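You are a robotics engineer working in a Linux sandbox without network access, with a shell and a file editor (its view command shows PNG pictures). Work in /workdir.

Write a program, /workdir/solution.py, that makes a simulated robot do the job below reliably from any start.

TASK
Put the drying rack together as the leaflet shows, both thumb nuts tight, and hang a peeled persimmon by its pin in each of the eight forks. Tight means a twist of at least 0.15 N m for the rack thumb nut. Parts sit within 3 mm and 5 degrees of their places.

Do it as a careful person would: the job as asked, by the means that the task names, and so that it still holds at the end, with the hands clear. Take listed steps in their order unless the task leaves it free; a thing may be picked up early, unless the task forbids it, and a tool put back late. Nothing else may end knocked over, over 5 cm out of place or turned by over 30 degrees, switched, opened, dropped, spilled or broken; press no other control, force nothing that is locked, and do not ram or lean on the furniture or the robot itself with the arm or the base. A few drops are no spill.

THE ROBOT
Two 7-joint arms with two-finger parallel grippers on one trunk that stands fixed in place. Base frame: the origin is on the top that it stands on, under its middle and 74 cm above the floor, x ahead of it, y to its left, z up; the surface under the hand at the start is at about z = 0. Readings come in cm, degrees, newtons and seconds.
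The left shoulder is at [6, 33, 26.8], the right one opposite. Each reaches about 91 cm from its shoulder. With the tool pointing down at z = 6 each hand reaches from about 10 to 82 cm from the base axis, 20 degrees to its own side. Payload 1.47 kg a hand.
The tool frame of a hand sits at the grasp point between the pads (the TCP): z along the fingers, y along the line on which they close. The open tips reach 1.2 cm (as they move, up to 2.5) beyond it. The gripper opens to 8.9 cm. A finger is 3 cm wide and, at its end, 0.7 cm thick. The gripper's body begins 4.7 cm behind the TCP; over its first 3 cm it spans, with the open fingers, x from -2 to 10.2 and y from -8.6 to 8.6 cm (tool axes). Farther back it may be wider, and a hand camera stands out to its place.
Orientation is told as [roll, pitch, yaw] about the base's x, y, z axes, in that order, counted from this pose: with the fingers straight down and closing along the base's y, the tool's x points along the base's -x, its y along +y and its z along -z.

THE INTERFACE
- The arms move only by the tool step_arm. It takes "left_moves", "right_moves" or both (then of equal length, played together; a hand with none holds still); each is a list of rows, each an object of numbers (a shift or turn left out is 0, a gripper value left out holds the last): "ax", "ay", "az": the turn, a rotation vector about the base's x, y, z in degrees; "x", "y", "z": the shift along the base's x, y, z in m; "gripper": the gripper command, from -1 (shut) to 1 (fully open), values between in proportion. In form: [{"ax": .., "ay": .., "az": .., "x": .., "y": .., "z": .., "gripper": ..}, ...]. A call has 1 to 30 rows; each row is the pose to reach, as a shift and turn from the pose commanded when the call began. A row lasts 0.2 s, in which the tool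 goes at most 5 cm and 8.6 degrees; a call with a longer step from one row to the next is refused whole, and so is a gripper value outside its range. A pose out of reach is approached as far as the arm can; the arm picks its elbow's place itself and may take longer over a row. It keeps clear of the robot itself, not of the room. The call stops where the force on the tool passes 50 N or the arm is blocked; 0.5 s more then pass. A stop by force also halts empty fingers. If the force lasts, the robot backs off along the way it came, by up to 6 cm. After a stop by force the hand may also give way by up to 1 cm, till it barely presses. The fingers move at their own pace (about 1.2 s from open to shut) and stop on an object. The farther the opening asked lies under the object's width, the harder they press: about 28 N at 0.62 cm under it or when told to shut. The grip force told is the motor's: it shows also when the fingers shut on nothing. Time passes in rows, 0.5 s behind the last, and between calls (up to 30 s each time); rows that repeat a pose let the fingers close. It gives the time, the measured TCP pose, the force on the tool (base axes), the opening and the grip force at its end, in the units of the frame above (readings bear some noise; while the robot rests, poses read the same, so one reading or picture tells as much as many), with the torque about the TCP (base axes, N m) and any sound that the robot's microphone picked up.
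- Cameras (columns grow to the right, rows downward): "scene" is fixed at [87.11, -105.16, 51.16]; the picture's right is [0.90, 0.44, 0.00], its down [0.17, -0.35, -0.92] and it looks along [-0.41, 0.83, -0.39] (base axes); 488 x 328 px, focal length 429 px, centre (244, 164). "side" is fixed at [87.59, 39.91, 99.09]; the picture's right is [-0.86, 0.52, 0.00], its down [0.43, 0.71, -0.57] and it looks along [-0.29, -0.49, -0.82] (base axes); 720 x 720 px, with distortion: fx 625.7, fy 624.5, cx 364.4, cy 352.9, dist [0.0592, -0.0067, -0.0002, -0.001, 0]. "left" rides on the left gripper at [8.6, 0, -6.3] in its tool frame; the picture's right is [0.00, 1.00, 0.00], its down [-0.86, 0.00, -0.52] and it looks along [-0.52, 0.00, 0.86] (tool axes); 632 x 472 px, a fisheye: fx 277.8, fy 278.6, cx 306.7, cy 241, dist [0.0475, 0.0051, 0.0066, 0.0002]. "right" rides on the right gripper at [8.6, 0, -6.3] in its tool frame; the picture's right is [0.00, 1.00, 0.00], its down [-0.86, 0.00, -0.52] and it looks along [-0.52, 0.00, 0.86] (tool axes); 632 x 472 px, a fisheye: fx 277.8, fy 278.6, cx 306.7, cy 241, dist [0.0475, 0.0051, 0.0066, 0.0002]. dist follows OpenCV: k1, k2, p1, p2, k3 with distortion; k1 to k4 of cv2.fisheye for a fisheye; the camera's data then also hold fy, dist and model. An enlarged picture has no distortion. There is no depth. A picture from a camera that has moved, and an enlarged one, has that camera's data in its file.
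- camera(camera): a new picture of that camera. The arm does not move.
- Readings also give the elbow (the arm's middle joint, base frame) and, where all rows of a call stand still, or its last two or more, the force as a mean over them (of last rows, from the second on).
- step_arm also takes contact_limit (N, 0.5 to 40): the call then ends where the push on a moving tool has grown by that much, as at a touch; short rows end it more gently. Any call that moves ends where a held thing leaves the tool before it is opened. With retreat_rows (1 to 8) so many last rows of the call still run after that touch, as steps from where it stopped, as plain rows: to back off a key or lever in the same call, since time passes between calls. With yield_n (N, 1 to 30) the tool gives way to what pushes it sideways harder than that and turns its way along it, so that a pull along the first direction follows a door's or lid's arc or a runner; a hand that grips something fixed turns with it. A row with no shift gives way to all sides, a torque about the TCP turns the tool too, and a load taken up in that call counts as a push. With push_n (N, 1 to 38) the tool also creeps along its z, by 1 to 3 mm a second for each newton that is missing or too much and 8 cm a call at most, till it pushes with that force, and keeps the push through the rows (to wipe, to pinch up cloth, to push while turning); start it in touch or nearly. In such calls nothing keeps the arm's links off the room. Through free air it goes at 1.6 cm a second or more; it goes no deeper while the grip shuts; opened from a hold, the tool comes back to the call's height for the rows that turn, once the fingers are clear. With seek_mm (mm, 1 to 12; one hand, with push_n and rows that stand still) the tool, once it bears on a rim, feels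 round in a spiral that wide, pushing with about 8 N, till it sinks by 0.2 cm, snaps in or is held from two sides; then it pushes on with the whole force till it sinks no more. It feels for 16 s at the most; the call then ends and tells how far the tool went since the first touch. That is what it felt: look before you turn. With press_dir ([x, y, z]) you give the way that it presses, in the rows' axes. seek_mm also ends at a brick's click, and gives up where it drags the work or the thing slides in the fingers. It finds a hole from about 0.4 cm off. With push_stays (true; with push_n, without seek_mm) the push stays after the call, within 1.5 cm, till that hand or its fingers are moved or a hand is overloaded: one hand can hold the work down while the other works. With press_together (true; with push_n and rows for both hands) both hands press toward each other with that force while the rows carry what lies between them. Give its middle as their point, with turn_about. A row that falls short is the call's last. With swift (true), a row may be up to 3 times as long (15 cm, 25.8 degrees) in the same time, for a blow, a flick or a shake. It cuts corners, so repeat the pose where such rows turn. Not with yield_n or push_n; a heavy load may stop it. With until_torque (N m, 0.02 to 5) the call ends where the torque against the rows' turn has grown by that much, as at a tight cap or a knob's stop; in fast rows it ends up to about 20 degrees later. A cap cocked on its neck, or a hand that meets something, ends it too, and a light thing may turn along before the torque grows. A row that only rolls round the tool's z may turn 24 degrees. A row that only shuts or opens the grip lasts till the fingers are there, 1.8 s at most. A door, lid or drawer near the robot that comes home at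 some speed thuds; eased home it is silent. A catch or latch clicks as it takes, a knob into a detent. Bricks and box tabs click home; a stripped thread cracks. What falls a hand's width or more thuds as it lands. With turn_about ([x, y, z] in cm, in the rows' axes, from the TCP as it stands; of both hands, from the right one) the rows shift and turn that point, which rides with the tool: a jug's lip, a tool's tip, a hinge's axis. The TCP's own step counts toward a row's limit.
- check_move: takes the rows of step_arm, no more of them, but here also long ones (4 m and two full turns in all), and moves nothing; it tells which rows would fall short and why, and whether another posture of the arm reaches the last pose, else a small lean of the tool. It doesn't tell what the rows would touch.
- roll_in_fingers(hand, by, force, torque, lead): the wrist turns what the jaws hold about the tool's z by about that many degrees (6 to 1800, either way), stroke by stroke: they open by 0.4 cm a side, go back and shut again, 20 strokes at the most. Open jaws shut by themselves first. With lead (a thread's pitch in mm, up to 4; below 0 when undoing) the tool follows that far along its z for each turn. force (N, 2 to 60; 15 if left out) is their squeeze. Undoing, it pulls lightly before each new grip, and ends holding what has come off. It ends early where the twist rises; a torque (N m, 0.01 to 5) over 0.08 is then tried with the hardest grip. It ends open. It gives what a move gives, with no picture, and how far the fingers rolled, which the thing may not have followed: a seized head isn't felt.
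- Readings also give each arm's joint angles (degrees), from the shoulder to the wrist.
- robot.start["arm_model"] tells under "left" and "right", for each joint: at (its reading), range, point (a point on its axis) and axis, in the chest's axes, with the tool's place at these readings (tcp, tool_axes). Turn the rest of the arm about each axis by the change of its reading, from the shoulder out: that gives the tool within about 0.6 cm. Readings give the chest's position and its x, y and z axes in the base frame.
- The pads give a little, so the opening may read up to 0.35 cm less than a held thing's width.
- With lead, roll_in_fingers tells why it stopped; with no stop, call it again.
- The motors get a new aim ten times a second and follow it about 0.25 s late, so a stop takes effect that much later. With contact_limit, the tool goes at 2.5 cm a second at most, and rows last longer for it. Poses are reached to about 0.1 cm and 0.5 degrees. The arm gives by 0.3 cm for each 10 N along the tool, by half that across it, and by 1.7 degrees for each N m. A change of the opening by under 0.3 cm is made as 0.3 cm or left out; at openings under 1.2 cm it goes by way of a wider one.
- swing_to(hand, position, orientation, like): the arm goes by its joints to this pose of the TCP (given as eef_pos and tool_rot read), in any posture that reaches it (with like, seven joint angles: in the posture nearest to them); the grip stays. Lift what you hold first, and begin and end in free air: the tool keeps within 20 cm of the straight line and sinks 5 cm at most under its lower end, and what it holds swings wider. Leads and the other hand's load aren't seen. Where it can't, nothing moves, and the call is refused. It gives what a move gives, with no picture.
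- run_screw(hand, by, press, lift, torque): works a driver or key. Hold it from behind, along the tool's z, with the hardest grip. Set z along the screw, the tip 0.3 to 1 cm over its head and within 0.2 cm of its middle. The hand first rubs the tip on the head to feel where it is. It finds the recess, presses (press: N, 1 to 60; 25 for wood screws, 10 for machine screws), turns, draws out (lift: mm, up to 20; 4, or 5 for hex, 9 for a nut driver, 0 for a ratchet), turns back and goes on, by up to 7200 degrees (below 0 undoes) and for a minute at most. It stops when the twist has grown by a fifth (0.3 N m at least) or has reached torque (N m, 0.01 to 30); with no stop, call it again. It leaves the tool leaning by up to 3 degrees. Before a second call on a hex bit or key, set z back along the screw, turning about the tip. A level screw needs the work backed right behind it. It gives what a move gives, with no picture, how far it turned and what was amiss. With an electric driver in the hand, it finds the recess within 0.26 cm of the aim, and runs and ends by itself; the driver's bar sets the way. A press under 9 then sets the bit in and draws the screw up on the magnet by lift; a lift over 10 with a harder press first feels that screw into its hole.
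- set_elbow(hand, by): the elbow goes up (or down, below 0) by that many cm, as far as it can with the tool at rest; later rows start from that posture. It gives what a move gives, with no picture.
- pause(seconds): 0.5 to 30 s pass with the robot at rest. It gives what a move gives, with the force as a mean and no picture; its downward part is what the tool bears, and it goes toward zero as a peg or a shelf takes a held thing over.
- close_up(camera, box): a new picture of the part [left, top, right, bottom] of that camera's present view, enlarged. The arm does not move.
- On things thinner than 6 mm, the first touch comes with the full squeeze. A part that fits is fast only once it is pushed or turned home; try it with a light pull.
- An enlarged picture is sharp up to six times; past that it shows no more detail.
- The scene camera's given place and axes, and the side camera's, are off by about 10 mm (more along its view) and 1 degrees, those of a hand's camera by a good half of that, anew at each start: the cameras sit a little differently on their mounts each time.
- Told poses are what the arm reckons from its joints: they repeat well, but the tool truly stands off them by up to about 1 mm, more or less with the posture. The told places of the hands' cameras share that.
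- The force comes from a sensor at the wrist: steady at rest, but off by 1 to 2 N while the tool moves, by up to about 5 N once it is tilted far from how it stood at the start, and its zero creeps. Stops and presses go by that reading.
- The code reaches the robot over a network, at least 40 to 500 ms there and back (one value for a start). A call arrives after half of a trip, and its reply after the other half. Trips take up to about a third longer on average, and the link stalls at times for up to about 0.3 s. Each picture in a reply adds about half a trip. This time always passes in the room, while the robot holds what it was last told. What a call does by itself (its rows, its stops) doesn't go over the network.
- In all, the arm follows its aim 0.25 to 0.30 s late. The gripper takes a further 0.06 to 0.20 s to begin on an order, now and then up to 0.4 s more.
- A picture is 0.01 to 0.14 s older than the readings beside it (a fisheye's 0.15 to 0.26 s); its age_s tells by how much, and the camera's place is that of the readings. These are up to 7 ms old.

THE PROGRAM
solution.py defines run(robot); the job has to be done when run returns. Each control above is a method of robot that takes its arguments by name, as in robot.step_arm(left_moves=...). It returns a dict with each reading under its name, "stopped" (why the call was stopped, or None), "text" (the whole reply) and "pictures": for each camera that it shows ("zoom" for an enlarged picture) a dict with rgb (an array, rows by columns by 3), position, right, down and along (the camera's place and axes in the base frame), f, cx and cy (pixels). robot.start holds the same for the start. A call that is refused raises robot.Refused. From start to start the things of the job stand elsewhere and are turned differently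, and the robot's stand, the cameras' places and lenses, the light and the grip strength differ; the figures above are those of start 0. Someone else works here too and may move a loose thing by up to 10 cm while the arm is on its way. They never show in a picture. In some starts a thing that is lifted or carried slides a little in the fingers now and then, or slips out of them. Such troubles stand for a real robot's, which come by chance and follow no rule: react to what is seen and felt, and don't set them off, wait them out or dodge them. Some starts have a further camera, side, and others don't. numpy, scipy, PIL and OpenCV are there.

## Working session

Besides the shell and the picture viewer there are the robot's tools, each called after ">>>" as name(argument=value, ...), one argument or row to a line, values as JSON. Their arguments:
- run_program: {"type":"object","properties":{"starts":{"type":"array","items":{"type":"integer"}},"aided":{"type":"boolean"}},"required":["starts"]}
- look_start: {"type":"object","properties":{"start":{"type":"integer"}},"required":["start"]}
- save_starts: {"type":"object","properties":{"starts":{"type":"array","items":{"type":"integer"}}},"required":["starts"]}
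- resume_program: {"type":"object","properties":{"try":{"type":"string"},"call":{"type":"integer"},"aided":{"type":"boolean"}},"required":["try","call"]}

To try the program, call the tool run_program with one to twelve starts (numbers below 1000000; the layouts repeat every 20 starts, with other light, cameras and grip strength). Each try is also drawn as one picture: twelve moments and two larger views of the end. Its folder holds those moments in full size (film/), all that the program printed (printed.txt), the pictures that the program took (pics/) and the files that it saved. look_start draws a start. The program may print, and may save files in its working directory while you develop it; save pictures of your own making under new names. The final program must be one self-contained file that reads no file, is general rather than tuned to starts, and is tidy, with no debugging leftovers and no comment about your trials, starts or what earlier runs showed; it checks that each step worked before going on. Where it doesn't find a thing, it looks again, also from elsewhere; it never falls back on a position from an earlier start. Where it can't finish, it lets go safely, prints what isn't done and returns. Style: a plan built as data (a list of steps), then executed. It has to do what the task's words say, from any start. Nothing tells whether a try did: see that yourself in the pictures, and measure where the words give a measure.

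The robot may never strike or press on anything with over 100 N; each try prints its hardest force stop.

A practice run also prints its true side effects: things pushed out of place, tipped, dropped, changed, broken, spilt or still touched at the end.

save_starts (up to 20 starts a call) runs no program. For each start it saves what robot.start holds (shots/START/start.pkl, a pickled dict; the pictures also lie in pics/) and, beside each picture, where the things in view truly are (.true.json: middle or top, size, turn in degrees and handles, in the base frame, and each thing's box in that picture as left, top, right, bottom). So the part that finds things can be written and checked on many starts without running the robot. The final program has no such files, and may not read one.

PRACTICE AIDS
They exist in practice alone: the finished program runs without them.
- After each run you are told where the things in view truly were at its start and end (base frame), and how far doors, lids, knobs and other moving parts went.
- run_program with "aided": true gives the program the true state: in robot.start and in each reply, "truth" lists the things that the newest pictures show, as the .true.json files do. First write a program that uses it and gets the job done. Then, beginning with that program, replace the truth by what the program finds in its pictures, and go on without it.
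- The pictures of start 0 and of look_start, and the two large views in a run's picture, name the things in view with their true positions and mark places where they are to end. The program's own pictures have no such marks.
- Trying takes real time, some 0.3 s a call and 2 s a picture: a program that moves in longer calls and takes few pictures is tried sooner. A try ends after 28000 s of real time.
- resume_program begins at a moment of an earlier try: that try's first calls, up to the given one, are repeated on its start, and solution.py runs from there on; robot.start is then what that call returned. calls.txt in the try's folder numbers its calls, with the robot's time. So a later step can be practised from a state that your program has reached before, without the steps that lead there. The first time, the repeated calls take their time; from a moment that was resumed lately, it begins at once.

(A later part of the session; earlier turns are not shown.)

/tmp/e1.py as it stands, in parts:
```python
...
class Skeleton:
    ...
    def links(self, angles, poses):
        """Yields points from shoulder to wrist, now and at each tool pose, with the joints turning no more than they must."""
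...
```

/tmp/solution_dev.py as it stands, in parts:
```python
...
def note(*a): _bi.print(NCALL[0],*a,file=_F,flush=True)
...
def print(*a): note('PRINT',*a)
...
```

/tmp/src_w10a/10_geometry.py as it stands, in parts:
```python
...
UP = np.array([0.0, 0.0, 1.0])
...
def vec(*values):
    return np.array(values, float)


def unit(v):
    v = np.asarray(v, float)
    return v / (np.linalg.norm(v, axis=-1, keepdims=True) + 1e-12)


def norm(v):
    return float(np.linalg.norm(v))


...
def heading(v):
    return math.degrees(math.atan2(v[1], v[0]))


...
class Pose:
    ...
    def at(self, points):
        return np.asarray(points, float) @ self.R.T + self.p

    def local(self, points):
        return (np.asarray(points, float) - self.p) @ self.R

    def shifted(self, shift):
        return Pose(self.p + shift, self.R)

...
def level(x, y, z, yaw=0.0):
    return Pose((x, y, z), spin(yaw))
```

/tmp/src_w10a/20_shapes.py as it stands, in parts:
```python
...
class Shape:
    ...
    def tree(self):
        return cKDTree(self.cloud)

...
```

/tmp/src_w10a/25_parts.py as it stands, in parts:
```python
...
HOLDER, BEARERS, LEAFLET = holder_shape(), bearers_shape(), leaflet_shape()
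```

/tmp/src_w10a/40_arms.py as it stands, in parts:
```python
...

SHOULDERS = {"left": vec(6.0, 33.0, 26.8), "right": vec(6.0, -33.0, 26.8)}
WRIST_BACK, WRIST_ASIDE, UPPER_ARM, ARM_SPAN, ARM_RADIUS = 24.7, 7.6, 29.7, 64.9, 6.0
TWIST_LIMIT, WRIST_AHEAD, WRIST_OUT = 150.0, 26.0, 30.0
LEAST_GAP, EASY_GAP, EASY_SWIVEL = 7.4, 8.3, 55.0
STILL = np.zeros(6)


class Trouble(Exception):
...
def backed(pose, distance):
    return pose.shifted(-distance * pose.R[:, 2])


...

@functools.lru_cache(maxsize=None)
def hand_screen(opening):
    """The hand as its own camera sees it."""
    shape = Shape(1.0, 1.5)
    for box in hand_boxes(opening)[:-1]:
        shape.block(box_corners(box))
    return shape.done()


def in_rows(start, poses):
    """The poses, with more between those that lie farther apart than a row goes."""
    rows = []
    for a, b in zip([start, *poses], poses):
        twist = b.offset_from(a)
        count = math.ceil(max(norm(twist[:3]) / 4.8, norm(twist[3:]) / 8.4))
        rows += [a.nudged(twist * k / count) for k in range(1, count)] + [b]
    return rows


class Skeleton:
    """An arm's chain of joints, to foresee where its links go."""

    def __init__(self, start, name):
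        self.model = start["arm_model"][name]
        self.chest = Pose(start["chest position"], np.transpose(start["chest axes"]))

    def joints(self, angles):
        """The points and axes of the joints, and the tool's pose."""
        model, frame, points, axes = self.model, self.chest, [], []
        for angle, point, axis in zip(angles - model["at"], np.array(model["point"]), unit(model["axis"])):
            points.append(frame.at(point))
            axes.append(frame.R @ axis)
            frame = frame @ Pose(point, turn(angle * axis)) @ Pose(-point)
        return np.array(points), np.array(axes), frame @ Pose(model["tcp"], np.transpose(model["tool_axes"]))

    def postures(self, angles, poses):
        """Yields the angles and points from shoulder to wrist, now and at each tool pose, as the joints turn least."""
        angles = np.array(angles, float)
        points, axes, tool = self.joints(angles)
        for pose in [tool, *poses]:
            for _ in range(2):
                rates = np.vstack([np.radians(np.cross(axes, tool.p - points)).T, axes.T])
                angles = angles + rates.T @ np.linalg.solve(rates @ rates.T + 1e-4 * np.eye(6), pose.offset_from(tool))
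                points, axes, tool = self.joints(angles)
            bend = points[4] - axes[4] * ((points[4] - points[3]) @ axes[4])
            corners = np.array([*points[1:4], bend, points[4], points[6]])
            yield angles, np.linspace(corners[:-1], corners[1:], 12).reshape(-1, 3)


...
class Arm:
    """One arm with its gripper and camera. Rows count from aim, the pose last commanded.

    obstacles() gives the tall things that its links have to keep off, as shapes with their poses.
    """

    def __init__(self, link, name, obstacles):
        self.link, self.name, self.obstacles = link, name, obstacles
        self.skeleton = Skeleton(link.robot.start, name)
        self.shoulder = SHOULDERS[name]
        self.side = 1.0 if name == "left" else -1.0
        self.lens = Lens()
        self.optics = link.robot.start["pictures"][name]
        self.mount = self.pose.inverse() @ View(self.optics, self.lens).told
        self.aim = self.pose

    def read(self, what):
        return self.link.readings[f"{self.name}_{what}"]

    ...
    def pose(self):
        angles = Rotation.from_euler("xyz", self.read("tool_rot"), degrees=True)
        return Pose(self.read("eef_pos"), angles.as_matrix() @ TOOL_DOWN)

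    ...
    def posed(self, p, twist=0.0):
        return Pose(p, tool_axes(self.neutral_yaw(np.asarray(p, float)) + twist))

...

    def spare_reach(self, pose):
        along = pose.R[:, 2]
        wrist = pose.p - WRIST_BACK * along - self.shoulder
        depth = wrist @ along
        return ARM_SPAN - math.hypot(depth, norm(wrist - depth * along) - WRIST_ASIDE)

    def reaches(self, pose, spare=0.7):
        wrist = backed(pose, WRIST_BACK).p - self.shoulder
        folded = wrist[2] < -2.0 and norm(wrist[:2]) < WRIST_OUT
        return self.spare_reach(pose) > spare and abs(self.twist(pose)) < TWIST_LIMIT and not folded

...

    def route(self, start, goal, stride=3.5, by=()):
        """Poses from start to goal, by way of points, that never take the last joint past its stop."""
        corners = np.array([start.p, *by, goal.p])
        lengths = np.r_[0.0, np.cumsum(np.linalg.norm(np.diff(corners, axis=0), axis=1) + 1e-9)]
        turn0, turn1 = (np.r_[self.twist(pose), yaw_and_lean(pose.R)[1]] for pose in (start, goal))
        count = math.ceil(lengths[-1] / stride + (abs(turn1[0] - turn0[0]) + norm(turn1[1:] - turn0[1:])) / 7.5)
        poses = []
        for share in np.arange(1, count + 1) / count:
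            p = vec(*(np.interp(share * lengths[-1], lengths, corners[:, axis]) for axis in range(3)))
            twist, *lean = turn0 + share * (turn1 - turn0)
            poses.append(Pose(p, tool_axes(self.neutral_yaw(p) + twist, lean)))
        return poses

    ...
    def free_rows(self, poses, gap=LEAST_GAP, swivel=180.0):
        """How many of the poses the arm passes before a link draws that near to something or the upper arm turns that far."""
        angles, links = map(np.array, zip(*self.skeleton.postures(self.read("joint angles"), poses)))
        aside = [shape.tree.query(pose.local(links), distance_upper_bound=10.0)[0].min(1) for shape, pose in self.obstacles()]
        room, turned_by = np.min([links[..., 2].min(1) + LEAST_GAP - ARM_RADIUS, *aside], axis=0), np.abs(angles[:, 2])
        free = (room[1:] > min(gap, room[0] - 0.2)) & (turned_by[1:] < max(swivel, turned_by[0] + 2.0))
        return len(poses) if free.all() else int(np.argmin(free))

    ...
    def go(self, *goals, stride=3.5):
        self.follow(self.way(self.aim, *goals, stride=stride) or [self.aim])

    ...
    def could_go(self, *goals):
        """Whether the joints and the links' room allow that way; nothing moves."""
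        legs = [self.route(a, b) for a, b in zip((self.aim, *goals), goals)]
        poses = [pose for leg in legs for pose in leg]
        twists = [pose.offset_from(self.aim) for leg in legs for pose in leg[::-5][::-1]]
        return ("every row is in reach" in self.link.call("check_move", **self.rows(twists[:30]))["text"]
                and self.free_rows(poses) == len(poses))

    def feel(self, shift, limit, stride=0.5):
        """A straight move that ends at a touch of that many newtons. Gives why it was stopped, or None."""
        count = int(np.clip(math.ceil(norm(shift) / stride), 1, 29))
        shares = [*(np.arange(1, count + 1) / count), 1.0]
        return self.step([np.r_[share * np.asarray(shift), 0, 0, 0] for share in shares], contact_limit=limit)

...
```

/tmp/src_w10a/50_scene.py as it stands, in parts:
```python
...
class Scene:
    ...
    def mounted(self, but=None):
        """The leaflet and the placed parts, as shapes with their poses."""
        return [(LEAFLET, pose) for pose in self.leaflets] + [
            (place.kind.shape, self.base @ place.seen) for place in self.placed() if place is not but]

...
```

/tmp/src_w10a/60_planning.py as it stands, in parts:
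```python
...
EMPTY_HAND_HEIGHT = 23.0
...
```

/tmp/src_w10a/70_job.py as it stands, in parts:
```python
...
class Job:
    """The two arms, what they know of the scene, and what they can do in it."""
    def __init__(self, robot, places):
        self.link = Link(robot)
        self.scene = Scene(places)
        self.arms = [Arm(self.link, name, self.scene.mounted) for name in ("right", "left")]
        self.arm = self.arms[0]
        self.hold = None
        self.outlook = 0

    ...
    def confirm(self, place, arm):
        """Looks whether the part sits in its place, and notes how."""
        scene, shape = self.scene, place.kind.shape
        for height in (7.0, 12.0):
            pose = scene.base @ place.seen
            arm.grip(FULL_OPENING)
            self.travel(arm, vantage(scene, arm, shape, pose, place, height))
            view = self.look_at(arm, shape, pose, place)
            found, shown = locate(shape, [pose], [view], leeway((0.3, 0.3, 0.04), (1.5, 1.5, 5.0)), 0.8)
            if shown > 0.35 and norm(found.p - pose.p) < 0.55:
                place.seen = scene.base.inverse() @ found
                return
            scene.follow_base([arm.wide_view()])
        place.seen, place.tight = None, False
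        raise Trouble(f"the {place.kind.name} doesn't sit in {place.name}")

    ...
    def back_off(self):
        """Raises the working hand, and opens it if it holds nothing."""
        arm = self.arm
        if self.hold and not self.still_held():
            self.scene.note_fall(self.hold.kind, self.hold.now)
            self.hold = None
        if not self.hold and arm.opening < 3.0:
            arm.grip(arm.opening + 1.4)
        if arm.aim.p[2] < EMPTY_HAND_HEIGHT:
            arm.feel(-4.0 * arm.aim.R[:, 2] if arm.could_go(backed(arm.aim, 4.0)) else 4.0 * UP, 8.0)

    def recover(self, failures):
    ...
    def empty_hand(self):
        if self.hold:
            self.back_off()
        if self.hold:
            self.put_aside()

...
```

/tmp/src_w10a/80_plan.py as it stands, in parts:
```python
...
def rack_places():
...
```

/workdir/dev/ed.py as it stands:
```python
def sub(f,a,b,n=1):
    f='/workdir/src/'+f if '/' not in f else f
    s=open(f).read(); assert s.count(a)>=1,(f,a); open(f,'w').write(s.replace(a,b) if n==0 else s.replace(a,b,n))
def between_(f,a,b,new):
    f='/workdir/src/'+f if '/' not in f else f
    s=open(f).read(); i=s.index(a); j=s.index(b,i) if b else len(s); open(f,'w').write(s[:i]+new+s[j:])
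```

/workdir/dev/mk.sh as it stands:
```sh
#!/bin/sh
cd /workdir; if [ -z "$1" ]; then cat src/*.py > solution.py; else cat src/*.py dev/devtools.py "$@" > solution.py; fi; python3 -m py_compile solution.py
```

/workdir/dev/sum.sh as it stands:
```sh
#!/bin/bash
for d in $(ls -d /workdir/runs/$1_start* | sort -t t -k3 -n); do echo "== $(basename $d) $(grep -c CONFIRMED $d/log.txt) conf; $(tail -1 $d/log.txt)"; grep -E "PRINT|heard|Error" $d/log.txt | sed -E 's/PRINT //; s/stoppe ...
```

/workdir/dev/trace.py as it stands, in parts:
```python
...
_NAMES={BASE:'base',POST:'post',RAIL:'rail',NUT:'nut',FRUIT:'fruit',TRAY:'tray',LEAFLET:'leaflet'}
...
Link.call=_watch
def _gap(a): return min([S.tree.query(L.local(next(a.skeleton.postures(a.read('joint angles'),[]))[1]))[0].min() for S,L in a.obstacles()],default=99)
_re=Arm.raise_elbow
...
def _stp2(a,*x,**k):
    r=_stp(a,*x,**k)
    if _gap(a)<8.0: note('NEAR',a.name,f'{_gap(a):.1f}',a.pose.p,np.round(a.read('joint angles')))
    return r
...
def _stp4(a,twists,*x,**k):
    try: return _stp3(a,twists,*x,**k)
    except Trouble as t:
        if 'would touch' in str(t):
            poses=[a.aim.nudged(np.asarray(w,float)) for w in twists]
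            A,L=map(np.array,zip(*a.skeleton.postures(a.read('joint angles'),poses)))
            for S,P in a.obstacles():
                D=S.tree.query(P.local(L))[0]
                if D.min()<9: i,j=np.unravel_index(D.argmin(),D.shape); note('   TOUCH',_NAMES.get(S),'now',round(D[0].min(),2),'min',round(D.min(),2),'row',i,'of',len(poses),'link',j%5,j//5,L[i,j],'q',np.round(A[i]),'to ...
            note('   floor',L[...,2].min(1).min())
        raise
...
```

```bash
cd /workdir; cat > /tmp/e5.py <<'E'
exec(open('/workdir/dev/ed.py').read())
F='40_arms.py'
between_(F,'SHOULDERS = ','STILL = ','''SHOULDERS = {"left": vec(6.0, 33.0, 26.8), "right": vec(6.0, -33.0, 26.8)}
WRIST_BACK, WRIST_ASIDE, UPPER_ARM, FOREARM, ELBOW_KINK = 24.7, 7.6, 29.7, 35.2, 10.2
ARM_RADIUS, HOUSING_RADIUS, HOUSING_INWARD, HOUSING_LENGTH = 6.0, 7.0, 4.0, 14.0
LINK_RADII = np.array(2 * [HOUSING_RADIUS] + 4 * [ARM_RADIUS])
TWIST_LIMIT, WRIST_AHEAD, WRIST_OUT = 150.0, 26.0, 30.0
LEAST_GAP, EASY_GAP, EASY_SWIVEL = 0.1, 1.5, 55.0
''')
sub(F,'''class Skeleton:
    """An arm's chain of joints, to foresee where its links go."""

    def __init__(self, start, name):
        self.model = start["arm_model"][name]
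''','''@functools.lru_cache(maxsize=None)
def least_rise(leaflet, name, way):
    """How steeply the upper arm has to rise on that bearing for its housing to pass over the leaflet."""
    shoulder = SHOULDERS[name]
    ahead, aside, up = level(*shoulder, way).local(leaflet.at(LEAFLET.cloud)).T
    bulge = np.sqrt(np.maximum(0.0, HOUSING_RADIUS ** 2 - (aside + np.sign(shoulder[1]) * HOUSING_INWARD) ** 2))
    rise = np.degrees(np.arctan2(up, ahead) + np.arcsin(np.minimum(1.0, bulge / np.hypot(ahead, up))))
    return min(50.0, rise[bulge > 0.0].max(initial=-90.0))


class Skeleton:
    """An arm's chain of joints, to foresee where its links go."""

    def __init__(self, start, name):
        self.model = start["arm_model"][name]
        self.housing = -np.sign(SHOULDERS[name][1]) * HOUSING_INWARD
''')
sub(F,'"""Yields the angles and points from shoulder to wrist, now and at each tool pose, as the joints turn least."""',
 '"""Yields the angles and points along each link, now and at each tool pose, as the joints turn least."""')
sub(F,'''            corners = np.array([*points[1:4], bend, points[4], points[6]])
            yield angles, np.linspace(corners[:-1], corners[1:], 12).reshape(-1, 3)
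''','''            housing = points[1] + self.housing * axes[1]
            corners = np.array([housing, housing + HOUSING_LENGTH * unit(points[2] - points[1]), *points[2:4], bend, *points[4::2]])
            yield angles, np.linspace(corners[:-1], corners[1:], 10)
''')
sub(F,'''            bend = points[4] - axes[4] * ((points[4] - points[3]) @ axes[4])
            housing = points[1] + self.housing * axes[1]
            corners = np.array([housing, housing + HOUSING_LENGTH * unit(points[2] - points[1]), *points[2:4], bend, *points[4::2]])
''','''            housing = points[1] + self.housing * axes[1] + np.outer([0.0, HOUSING_LENGTH], unit(points[2] - points[1]))
            bend = points[4] - axes[4] * ((points[4] - points[3]) @ axes[4])
            corners = np.array([*housing, points[2], points[3], bend, points[4], points[6]])
''')
sub(F,'''    """One arm with its gripper and camera. Rows count from aim, the pose last commanded.

    obstacles() gives the tall things that its links have to keep off, as shapes with their poses.
    """

    def __init__(self, link, name, obstacles):
        self.link, self.name, self.obstacles = link, name, obstacles
''','''    """One arm with its gripper and camera; its links keep off the scene's tall things.

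    Rows count from aim, the pose last commanded.
    """

    def __init__(self, link, name, scene):
        self.link, self.name, self.scene = link, name, scene
''')
between_(F,'    def spare_reach(self, pose):','    def reaches(','''    def wrist(self, pose):
        """The forearm's end, counted from the shoulder."""
        along, back = pose.R[:, 2], backed(pose, WRIST_BACK).p - self.shoulder
        return back - WRIST_ASIDE * unit(back - (back @ along) * along)

    def spare_reach(self, pose):
        """How much farther the arm could stretch, with the upper arm kept over the leaflet."""
        wrist = self.wrist(pose)
        rise = max((least_rise(leaflet, self.name, round(heading(wrist))) for leaflet in self.scene.leaflets), default=-90.0)
        bend = math.radians(max(0.0, rise - ELBOW_KINK - heading([norm(wrist[:2]), wrist[2]])))
        return UPPER_ARM * math.cos(bend) + math.sqrt(FOREARM ** 2 - (UPPER_ARM * math.sin(bend)) ** 2) - norm(wrist)

''')
between_(F,'''        along = pose.R[:, 2]
        back = pose.p - WRIST_BACK * along
''','    def route(','''        wrist = self.wrist(pose)
        way, span = unit(wrist), norm(wrist)
        ahead = min((span ** 2 + UPPER_ARM ** 2 - FOREARM ** 2) / (2 * span), UPPER_ARM)
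        elbow = ahead * way + math.sqrt(max(UPPER_ARM ** 2 - ahead ** 2, 0.0)) * unit(UP - way[2] * way)
        return self.shoulder + np.linspace(wrist, elbow, 8)

''')
between_(F,'        aside = [shape.tree','        free = (room','''        aside = [shape.tree.query(pose.local(links), distance_upper_bound=10.0)[0] for shape, pose in self.scene.mounted()]
        room, turned_by = (np.min([links[..., 2], *aside], axis=0) - LINK_RADII).min((1, 2)), np.abs(angles[:, 2])
''')
J='70_job.py'
sub(J,'Arm(self.link, name, self.scene.mounted)','Arm(self.link, name, self.scene)')
sub(J,'''        scene, shape = self.scene, place.kind.shape
        for height in (7.0, 12.0):
''','''        scene, shape = self.scene, place.kind.shape
        self.empty_hand()
        for height in (7.0, 12.0):
''')
sub(J,'''        if arm.aim.p[2] < EMPTY_HAND_HEIGHT:
            arm.feel(-4.0 * arm.aim.R[:, 2] if arm.could_go(backed(arm.aim, 4.0)) else 4.0 * UP, 8.0)
''','''        outs = filter(arm.could_go, (backed(arm.aim, 4.0), arm.aim.shifted(4.0 * UP), arm.aim.shifted(2.0 * UP)))
        if arm.aim.p[2] < EMPTY_HAND_HEIGHT and (out := next(outs, None)):
            arm.feel(out.p - arm.aim.p, 8.0)
''')
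s=open('/workdir/dev/trace.py').read()
s=s.replace("def _gap(a): return min([S.tree.query(L.local(next(a.skeleton.postures(a.read('joint angles'),[]))[1]))[0].min() for S,L in a.obstacles()],default=99)",
"def _gap(a): return min([(S.tree.query(L.local(next(a.skeleton.postures(a.read('joint angles'),[]))[1]))[0]-LINK_RADII).min() for S,L in a.scene.mounted()],default=99)")
s=s.replace("if _gap(a)<8.0:","if _gap(a)<0.6:")
i=s.index("            for S,P in a.obstacles():"); j=s.index("            note('   floor'")
s=s[:i]+"""            for S,P in a.scene.mounted():
                D=S.tree.query(P.local(L))[0]-LINK_RADII
                if D.min()<1: i,j,k=np.unravel_index(D.argmin(),D.shape); note('   TOUCH',_NAMES.get(S),'now',round(D[0].min(),2),'min',round(D.min(),2),'row',i,'of',len(poses),'link',k,j,L[i,j,k],'q',np.round(A[i]),'tool',poses[max(0,i-1)].p)
"""+s[j:].replace("L[...,2].min(1).min()","L[...,2].min()")
open('/workdir/dev/trace.py','w').write(s)
E
python3 /tmp/e5.py; grep -n "ARM_SPAN" src/*; dev/mk.sh; python3 dev/unused.py
cat > /tmp/o3.py <<'E'
exec(open('/workdir/dev/lib.py').read())
import time
st=pickle.load(open('/workdir/shots/0/start.pkl','rb'))
class R: start=st
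job=Job(R,rack_places()); a,b=job.arms
job.scene.leaflets.append(level(23.6,-7.9,0,87))
print([ (h,round(least_rise(job.scene.leaflets[0],'right',h),1)) for h in range(-40,70,10)])
print([ (h,round(least_rise(level(23.6,2.9,0,87),'left',-h),1)) for h in range(-40,70,10)])
print([ (h,round(least_rise(level(23.6,-18,0,87),'right',h),1)) for h in range(-40,70,10)])
for p in ([72.74,-7.7,17],[72.7,-7.7,23],[71,-9.9,16],[68.3,-3.2,17],[68,-21,11],[48,18,6]): print(p,a.spare_reach(a.posed(p)),b.spare_reach(b.posed(p)))
for arm in job.arms:
    A,L=next(arm.skeleton.postures(arm.read('joint angles'),[])); print(L[0].round(1),L[-1,-1])
P=a.posed([60,-20,10]); t=time.time()
for _ in range(1000): a.spare_reach(P)
print(time.time()-t)
E
python3 /tmp/o3.py
```

```text
unused ['_', 'run']
2425 lines; over 130: 0 over 140 0 over 120 52
[(-40, np.float64(18.2)), (-30, np.float64(32.4)), (-20, np.float64(36.8)), (-10, np.float64(37.7)), (0, np.float64(36.4)), (10, np.float64(33.3)), (20, np.float64(27.6)), (30, np.float64(22.6)), (40, np.float64(19.0)), (50, np.float64(15.3)), (60, np.float64(11.3))]
[(-40, np.float64(-90.0)), (-30, np.float64(-90.0)), (-20, np.float64(-90.0)), (-10, np.float64(-11.0)), (0, np.float64(20.5)), (10, np.float64(25.1)), (20, np.float64(25.2)), (30, np.float64(21.8)), (40, np.float64(17.1)), (50, np.float64(14.2)), (60, np.float64(11.2))]
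[(-40, np.float64(34.0)), (-30, np.float64(34.0)), (-20, np.float64(33.2)), (-10, np.float64(31.9)), (0, np.float64(29.9)), (10, np.float64(27.5)), (20, np.float64(24.8)), (30, np.float64(21.6)), (40, np.float64(18.3)), (50, np.float64(14.6)), (60, np.float64(10.8))]
[72.74, -7.7, 17] -0.6941860221364067 -7.226882633485474
[72.7, -7.7, 23] -2.1762720762312284 -8.668122495058341
[71, -9.9, 16] 1.7828474774799261 -6.742115540432778
[68.3, -3.2, 17] 1.6591776595554748 -1.2534909093851638
[68, -21, 11] 7.125353308593105 -10.248106221657167
[48, 18, 6] 6.295933890180891 27.696811089339555
[[  8.9 -30.2  26.8]
 [  6.4 -27.6  40.3]
 [  0.7 -27.5  55.1]
 [  4.1 -31.3  56.5]
 [  5.6 -33.   63.9]
 [ 27.6 -57.2  53.6]] [ 32.696 -62.843  43.905]
[[ 3.  30.3 26.8]
 [ 0.6 33.1 40.3]
 [ 0.9 38.7 55.1]
 [ 4.9 35.6 56.4]
 [ 6.7 34.5 63.9]
 [32.2 13.6 54.6]] [38.146  8.802 44.94 ]
0.011817693710327148
```

```bash
cd /workdir; dev/mk.sh dev/trace.py; cat > dev/chk.sh <<'E'
#!/bin/bash
cd /workdir; dev/sum.sh $1 ${2:-10}
for d in runs/$1_start*; do echo "$(basename $d) $(grep -c NEAR $d/log.txt) near $(grep -c ELBOW $d/log.txt) elbow $(grep -c GENTLE $d/log.txt) gentle $(grep -E 'leant|TOUCH|refused|hardest|MOVED drying rack' $d/log.txt | head -4 | cut -c1-170)"; done
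E
chmod +x dev/chk.sh
```

```text
(no output)
```

>>> run_program(
  starts=[2009,2029,2028,2037,2035,2033],
  aided=true,
)

```text
start 2009: the program ran to its end; ended at 1208 s after 578 calls; force stops 0; side effects: none; picture: runs/049_start2009/film.png
truly, at the start (base frame, cm): drying rack base middle [57.2, -7.6, 2.4], turned -41.0 degrees; rack post middle [42.8, -42.3, 7.1], turned 89.0 degrees; rack post middle [43.0, -33.3, 7.1], turned 89.0 degrees; fork rail middle [52.5, 27.0, 2.3], turned -180.0 degrees; peeled persimmon middle [63.7, -46.5, 3.8], turned 89.0 degrees; peeled persimmon middle [63.9, -38.3, 3.8], turned 126.0 degrees; peeled persimmon middle [64.1, -30.1, 3.8], turned 163.0 degrees; peeled persimmon middle [48.2, -46.2, 3.8], turned 85.0 degrees; peeled persimmon middle [50.4, -38.4, 3.8], turned -10.0 degrees; peeled persimmon middle [55.1, -29.9, 3.8], turned -86.0 degrees; peeled persimmon middle [63.0, 15.0, 3.8], turned -48.0 degrees; peeled persimmon middle [54.5, 15.0, 3.8], turned -11.0 degrees; rack thumb nut middle [46.5, 13.7, 1.5], turned 20.0 degrees; rack thumb nut middle [38.1, 7.0, 1.0], turned -25.0 degrees; fork rail tray middle [52.5, 22.0, 0.8], turned 90.0 degrees; drying rack leaflet middle [23.6, -7.9, 13.3], turned 87.0 degrees
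truly, at the end (base frame, cm): drying rack base middle [57.1, -7.6, 2.4], turned -41.0 degrees; rack post middle [63.1, -12.8, 8.6], turned 137.0 degrees; rack post middle [51.1, -2.3, 8.6], turned 136.0 degrees; fork rail middle [57.1, -7.6, 13.3], turned 139.0 degrees; peeled persimmon middle [63.1, -18.9, 10.0], turned 152.0 degrees; peeled persimmon middle [69.2, -12.1, 10.0], turned -176.0 degrees; peeled persimmon middle [63.1, -6.8, 10.0], turned -142.0 degrees; peeled persimmon middle [45.1, -3.0, 10.0], turned 160.0 degrees; peeled persimmon middle [51.2, -8.4, 10.0], turned 53.0 degrees; peeled persimmon middle [57.2, -13.7, 10.0], turned -32.0 degrees; peeled persimmon middle [57.1, -1.5, 10.0], turned -169.0 degrees; peeled persimmon middle [51.0, 3.7, 10.0], turned -120.0 degrees; rack thumb nut middle [63.1, -12.8, 15.0], turned -7.0 degrees; rack thumb nut middle [51.1, -2.3, 15.0], turned -97.0 degrees; patchwork cloth middle [32.0, 48.3, 2.4], its own corners [[31.7, 49.5, 0.6], [35.0, 59.9, 0.6], [29.1, 44.7, 3.1], [35.2, 43.0, 1.4]], 15% lying open; flat bamboo basket middle [34.5, 49.5, 1.8], turned 90.0 degrees

start 2029: the program ran to its end; ended at 1047 s after 554 calls; force stops 0; side effects: none; picture: runs/049_start2029/film.png
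truly, at the start (base frame, cm): drying rack base middle [57.2, -7.6, 2.4], turned -41.0 degrees; rack post middle [42.8, -42.3, 7.1], turned 89.0 degrees; rack post middle [43.0, -33.3, 7.1], turned 89.0 degrees; fork rail middle [52.5, 27.0, 2.3], turned -180.0 degrees; peeled persimmon middle [63.7, -46.5, 3.8], turned 89.0 degrees; peeled persimmon middle [63.9, -38.3, 3.8], turned 126.0 degrees; peeled persimmon middle [64.1, -30.1, 3.8], turned 163.0 degrees; peeled persimmon middle [48.2, -46.2, 3.8], turned 85.0 degrees; peeled persimmon middle [50.4, -38.4, 3.8], turned -10.0 degrees; peeled persimmon middle [55.1, -29.9, 3.8], turned -86.0 degrees; peeled persimmon middle [63.0, 15.0, 3.8], turned -48.0 degrees; peeled persimmon middle [54.5, 15.0, 3.8], turned -11.0 degrees; rack thumb nut middle [46.5, 13.7, 1.5], turned 20.0 degrees; rack thumb nut middle [38.1, 7.0, 1.0], turned -25.0 degrees; fork rail tray middle [52.5, 22.0, 0.8], turned 90.0 degrees; drying rack leaflet middle [23.6, -7.9, 13.3], turned 87.0 degrees
truly, at the end (base frame, cm): drying rack base middle [57.2, -7.6, 2.4], turned -41.0 degrees; rack post middle [63.2, -12.8, 8.6], turned 137.0 degrees; rack post middle [51.1, -2.3, 8.6], turned 136.0 degrees; fork rail middle [57.1, -7.6, 13.3], turned 139.0 degrees; peeled persimmon middle [69.1, -11.9, 10.0], turned 160.0 degrees; peeled persimmon middle [63.2, -18.8, 10.0], turned -175.0 degrees; peeled persimmon middle [63.1, -6.7, 10.0], turned -145.0 degrees; peeled persimmon middle [45.0, -3.2, 10.0], turned 156.0 degrees; peeled persimmon middle [51.0, -8.3, 10.0], turned 53.0 degrees; peeled persimmon middle [57.2, -13.6, 10.0], turned -55.0 degrees; peeled persimmon middle [57.0, -1.6, 10.0], turned -163.0 degrees; peeled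 persimmon middle [50.8, 3.6, 10.0], turned -112.0 degrees; rack thumb nut middle [63.2, -12.8, 15.0], turned -49.0 degrees; rack thumb nut middle [51.1, -2.3, 15.0], turned -96.0 degrees; patchwork cloth middle [32.0, 48.3, 2.4], its own corners [[31.7, 49.5, 0.6], [35.0, 59.9, 0.6], [29.1, 44.7, 3.1], [35.2, 43.0, 1.4]], 15% lying open; flat bamboo basket middle [34.5, 49.5, 1.8], turned 90.0 degrees

start 2028: the program ran to its end; ended at 1703 s after 782 calls; force stops 0; side effects: none; picture: runs/049_start2028/film.png
truly, at the start (base frame, cm): drying rack base middle [53.7, -7.8, 2.4], turned -9.0 degrees; rack post middle [41.2, -41.6, 7.1], turned 83.0 degrees; rack post middle [42.3, -32.6, 7.1], turned 83.0 degrees; fork rail middle [55.3, 26.9, 2.3], turned 179.0 degrees; peeled persimmon middle [61.6, -47.8, 3.8], turned 83.0 degrees; peeled persimmon middle [62.6, -39.6, 3.8], turned 120.0 degrees; peeled persimmon middle [63.5, -31.5, 3.8], turned 157.0 degrees; peeled persimmon middle [49.7, -46.8, 3.8], turned -66.0 degrees; peeled persimmon middle [53.6, -38.5, 3.8], turned -129.0 degrees; peeled persimmon middle [54.6, -30.4, 3.8], turned -92.0 degrees; peeled persimmon middle [63.0, 15.0, 3.8], turned -48.0 degrees; peeled persimmon middle [54.5, 15.0, 3.8], turned -11.0 degrees; rack thumb nut middle [40.2, 16.1, 1.5], turned 10.0 degrees; rack thumb nut middle [35.9, 6.0, 1.3], turned -16.0 degrees; drying rack leaflet middle [24.0, -8.0, 13.3], turned 90.0 degrees; persimmon tray middle [52.6, -38.4, 1.3], turned 83.0 degrees
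truly, at the end (base frame, cm): drying rack base middle [53.8, -7.8, 2.4], turned -9.0 degrees; rack post middle [61.7, -9.0, 8.6], turned 79.0 degrees; rack post middle [45.9, -6.6, 8.6], turned 78.0 degrees; fork rail middle [53.8, -7.9, 13.3], turned 171.0 degrees; peeled persimmon middle [65.1, -14.2, 10.0], turned -174.0 degrees; peeled persimmon middle [66.5, -5.0, 10.0], turned 37.0 degrees; peeled persimmon middle [57.0, -13.0, 10.0], turned -143.0 degrees; peeled persimmon middle [41.2, -10.4, 10.0], turned 47.0 degrees; peeled persimmon middle [49.2, -11.7, 10.0], turned -31.0 degrees; peeled persimmon middle [50.6, -2.7, 10.0], turned 157.0 degrees; peeled persimmon middle [58.4, -4.1, 10.0], turned -135.0 degrees; peeled persimmon middle [42.6, -1.5, 10.0], turned -99.0 degrees; rack thumb nut middle [45.9, -6.6, 15.0], turned 26.0 degrees; rack thumb nut middle [61.7, -9.0, 15.0], turned 163.0 degrees; patchwork cloth middle [32.0, 48.3, 2.4], its own corners [[31.7, 49.5, 0.6], [35.0, 59.9, 0.6], [29.1, 44.7, 3.1], [35.2, 43.0, 1.4]], 15% lying open; flat bamboo basket middle [34.5, 49.5, 1.8], turned 90.0 degrees

start 2037: the program ran to its end; ended at 1688 s after 799 calls; force stops 0; side effects: none; picture: runs/049_start2037/film.png
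truly, at the start (base frame, cm): drying rack base middle [52.6, -19.2, 2.4], turned -4.0 degrees; rack post middle [41.9, -51.8, 7.1], turned 88.0 degrees; rack post middle [42.3, -42.8, 7.1], turned 88.0 degrees; fork rail middle [51.8, 17.8, 2.3], turned -179.0 degrees; peeled persimmon middle [62.7, -56.4, 3.8], turned 88.0 degrees; peeled persimmon middle [63.1, -48.2, 3.8], turned 125.0 degrees; peeled persimmon middle [63.4, -40.0, 3.8], turned 162.0 degrees; peeled persimmon middle [47.5, -56.1, 3.8], turned 83.0 degrees; peeled persimmon middle [54.1, -47.8, 3.8], turned -124.0 degrees; peeled persimmon middle [54.4, -39.6, 3.8], turned -87.0 degrees; peeled persimmon middle [62.4, 5.9, 3.8], turned -47.0 degrees; peeled persimmon middle [53.9, 5.8, 3.8], turned -10.0 degrees; rack thumb nut middle [46.3, 7.9, 1.5], turned 162.0 degrees; rack thumb nut middle [40.8, -3.6, 1.3], turned -177.0 degrees; drying rack leaflet middle [24.0, -18.0, 13.3], turned 90.0 degrees; fork rail tray middle [51.8, 12.8, 0.8], turned 91.0 degrees
truly, at the end (base frame, cm): drying rack base middle [52.4, -19.3, 2.4], turned -4.0 degrees; rack post middle [60.4, -19.9, 8.6], turned 83.0 degrees; rack post middle [44.4, -18.8, 8.6], turned 84.0 degrees; fork rail middle [52.5, -19.4, 13.3], turned 176.0 degrees; peeled persimmon middle [56.8, -15.2, 10.0], turned -3.0 degrees; peeled persimmon middle [64.8, -15.7, 10.0], turned 43.0 degrees; peeled persimmon middle [64.2, -24.7, 10.0], turned -118.0 degrees; peeled persimmon middle [40.1, -23.0, 10.0], turned 86.0 degrees; peeled persimmon middle [48.1, -23.5, 10.0], turned -20.0 degrees; peeled persimmon middle [56.3, -24.2, 10.0], turned -1.0 degrees; peeled persimmon middle [48.8, -14.6, 10.0], turned -130.0 degrees;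 peeled persimmon middle [40.9, -14.0, 10.0], turned -139.0 degrees; rack thumb nut middle [60.4, -19.9, 15.0], turned -13.0 degrees; rack thumb nut middle [44.4, -18.8, 15.0], turned 172.0 degrees; patchwork cloth middle [32.0, 38.3, 2.4], its own corners [[31.7, 39.5, 0.6], [35.0, 49.9, 0.6], [29.1, 34.7, 3.1], [35.2, 33.0, 1.4]], 15% lying open; flat bamboo basket middle [34.5, 39.5, 1.8], turned 90.0 degrees

start 2035: the program ran to its end; ended at 1113 s after 553 calls; force stops 0; side effects: none; picture: runs/049_start2035/film.png
truly, at the start (base frame, cm): drying rack base middle [54.0, -8.3, 2.4], turned 91.0 degrees; rack post middle [41.5, -42.5, 7.1], turned 90.0 degrees; rack post middle [41.5, -33.5, 7.1], turned 90.0 degrees; fork rail middle [52.5, 27.1, 2.3], turned -177.0 degrees; peeled persimmon middle [62.5, -46.2, 3.8], turned 90.0 degrees; peeled persimmon middle [65.7, -36.3, 3.8], turned 165.0 degrees; peeled persimmon middle [67.1, -21.7, 3.3], turned 102.0 degrees; peeled persimmon middle [53.5, -46.2, 3.8], turned -159.0 degrees; peeled persimmon middle [53.5, -38.0, 3.8], turned -122.0 degrees; peeled persimmon middle [53.5, -29.8, 3.8], turned -85.0 degrees; peeled persimmon middle [63.7, 15.7, 3.8], turned -45.0 degrees; peeled persimmon middle [55.2, 15.3, 3.8], turned -8.0 degrees; rack thumb nut middle [45.9, 10.8, 1.5], turned 96.0 degrees; rack thumb nut middle [40.5, 10.5, 1.5], turned 116.0 degrees; drying rack leaflet middle [24.0, -8.0, 13.3], turned 90.0 degrees; persimmon tray middle [52.5, -38.0, 1.3], turned 90.0 degrees
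truly, at the end (base frame, cm): drying rack base middle [54.0, -8.3, 2.4], turned 91.0 degrees; rack post middle [54.0, -16.3, 8.6], turned 88.0 degrees; rack post middle [53.9, -0.3, 8.6], turned 88.0 degrees; fork rail middle [53.8, -8.4, 13.3], turned 91.0 degrees; peeled persimmon middle [58.6, -20.4, 10.0], turned 95.0 degrees; peeled persimmon middle [58.5, -12.3, 10.0], turned 178.0 degrees; peeled persimmon middle [58.4, -4.3, 10.0], turned 78.0 degrees; peeled persimmon middle [49.5, -20.4, 10.0], turned -148.0 degrees; peeled persimmon middle [49.3, -12.4, 10.0], turned -112.0 degrees; peeled persimmon middle [49.2, -4.5, 10.0], turned -78.0 degrees; peeled persimmon middle [58.3, 3.6, 10.0], turned -41.0 degrees; peeled persimmon middle [49.2, 3.5, 10.0], turned 20.0 degrees; rack thumb nut middle [53.9, -0.3, 15.0], turned 34.0 degrees; rack thumb nut middle [54.0, -16.3, 15.0], turned 36.0 degrees; patchwork cloth middle [32.0, 48.3, 2.4], its own corners [[31.7, 49.5, 0.6], [35.0, 59.9, 0.6], [29.1, 44.7, 3.1], [35.2, 43.0, 1.4]], 15% lying open; flat bamboo basket middle [34.5, 49.5, 1.8], turned 90.0 degrees

start 2033: the program ran to its end; ended at 1058 s after 585 calls; force stops 0; side effects: none; picture: runs/049_start2033/film.png
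truly, at the start (base frame, cm): drying rack base middle [52.8, -13.3, 2.4], turned 161.0 degrees; rack post middle [42.6, -47.9, 7.1], turned 92.0 degrees; rack post middle [42.2, -38.9, 7.1], turned 92.0 degrees; fork rail middle [52.8, 22.1, 2.3], turned 179.0 degrees; peeled persimmon middle [63.7, -50.9, 3.8], turned 92.0 degrees; peeled persimmon middle [63.4, -42.7, 3.8], turned 129.0 degrees; peeled persimmon middle [63.1, -34.5, 3.8], turned 166.0 degrees; peeled persimmon middle [55.8, -51.9, 3.8], turned -39.0 degrees; peeled persimmon middle [54.4, -43.0, 3.8], turned -120.0 degrees; peeled persimmon middle [54.1, -34.8, 3.8], turned -83.0 degrees; peeled persimmon middle [63.0, 9.9, 3.8], turned -49.0 degrees; peeled persimmon middle [54.5, 10.1, 3.8], turned -12.0 degrees; rack thumb nut middle [48.0, 6.1, 1.5], turned -165.0 degrees; rack thumb nut middle [28.8, 13.6, 1.0], turned -53.0 degrees; drying rack leaflet middle [23.7, -14.5, 13.3], turned 92.0 degrees; fork rail tray middle [52.7, 17.1, 0.8], turned 89.0 degrees
truly, at the end (base frame, cm): drying rack base middle [52.6, -13.4, 2.4], turned 161.0 degrees; rack post middle [60.2, -16.0, 8.6], turned 69.0 degrees; rack post middle [45.0, -10.7, 8.6], turned 158.0 degrees; fork rail middle [52.6, -13.4, 13.3], turned 161.0 degrees; peeled persimmon middle [65.5, -13.0, 10.0], turned -4.0 degrees; peeled persimmon middle [62.5, -21.5, 10.0], turned -152.0 degrees; peeled persimmon middle [57.9, -10.4, 10.0], turned 46.0 degrees; peeled persimmon middle [39.9, -13.8, 10.0], turned 64.0 degrees; peeled persimmon middle [47.4, -16.3, 10.0], turned -32.0 degrees; peeled persimmon middle [55.0, -18.9, 10.0], turned -13.0 degrees; peeled persimmon middle [50.4, -7.9, 10.0], turned -132.0 degrees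; peeled persimmon middle [42.9, -5.1, 10.0], turned 8.0 degrees; rack thumb nut middle [60.2, -16.0, 15.0], turned 154.0 degrees; rack thumb nut middle [45.0, -10.7, 15.0], turned -162.0 degrees; patchwork cloth middle [32.0, 43.3, 2.4], its own corners [[31.7, 44.5, 0.6], [35.0, 54.9, 0.6], [29.1, 39.7, 3.1], [35.2, 38.0, 1.4]], 15% lying open; flat bamboo basket middle [34.5, 44.5, 1.8], turned 90.0 degrees
```

```bash
cd /workdir; dev/chk.sh 049
```

```text
== 049_start2009 23 conf; 578 real 729 cpu 38
== 049_start2028 23 conf; 782 real 1022 cpu 101
86  heard: thud | the held thing left the tool 
86  the post at the second socket: the right hand was stopped: the held thing left the tool 
144  heard: thud | the held thing left the tool 
144  the rail at the posts: the left hand was stopped: the held thing left the tool 
498  heard: thud | the held thing left the tool 
498  the persimmon at fork 1: the right hand was stopped: the held thing left the tool 
566  the persimmon at fork 3: the persimmon has moved 
663  the persimmon at fork 6: the right hand was stopped: the held thing left the tool 
== 049_start2029 23 conf; 554 real 635 cpu 37
== 049_start2033 23 conf; 585 real 653 cpu 45
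380  the persimmon at fork 2: the persimmon has moved 
== 049_start2035 23 conf; 553 real 687 cpu 38
== 049_start2037 23 conf; 799 real 1021 cpu 94
505  the persimmon at fork 2: the right hand was stopped: the held thing left the tool 
626  the persimmon at fork 6: the persimmon has moved 
705  heard: thud | the held thing left the tool 
705  the persimmon at fork 8: the right hand was stopped: the held thing left the tool 
049_start2009 1 near 4 elbow 0 gentle 
049_start2028 0 near 6 elbow 0 gentle 
049_start2029 0 near 3 elbow 0 gentle 
049_start2033 0 near 1 elbow 0 gentle 
049_start2035 0 near 3 elbow 1 gentle 
049_start2037 0 near 5 elbow 0 gentle 
```

```bash
cd /workdir; rm -rf /tmp/src_w10b; cp -r src /tmp/src_w10b; grep NEAR runs/049_start2009/log.txt; df -h /workdir | tail -1; du -sh runs
```

```text
376 NEAR right 0.4 [72.72 -7.83 16.91] [ 16.  56.  12.  45. -10.  77. -25.]
/dev/vda        252G   18G   64G  22% /
16G	runs
```

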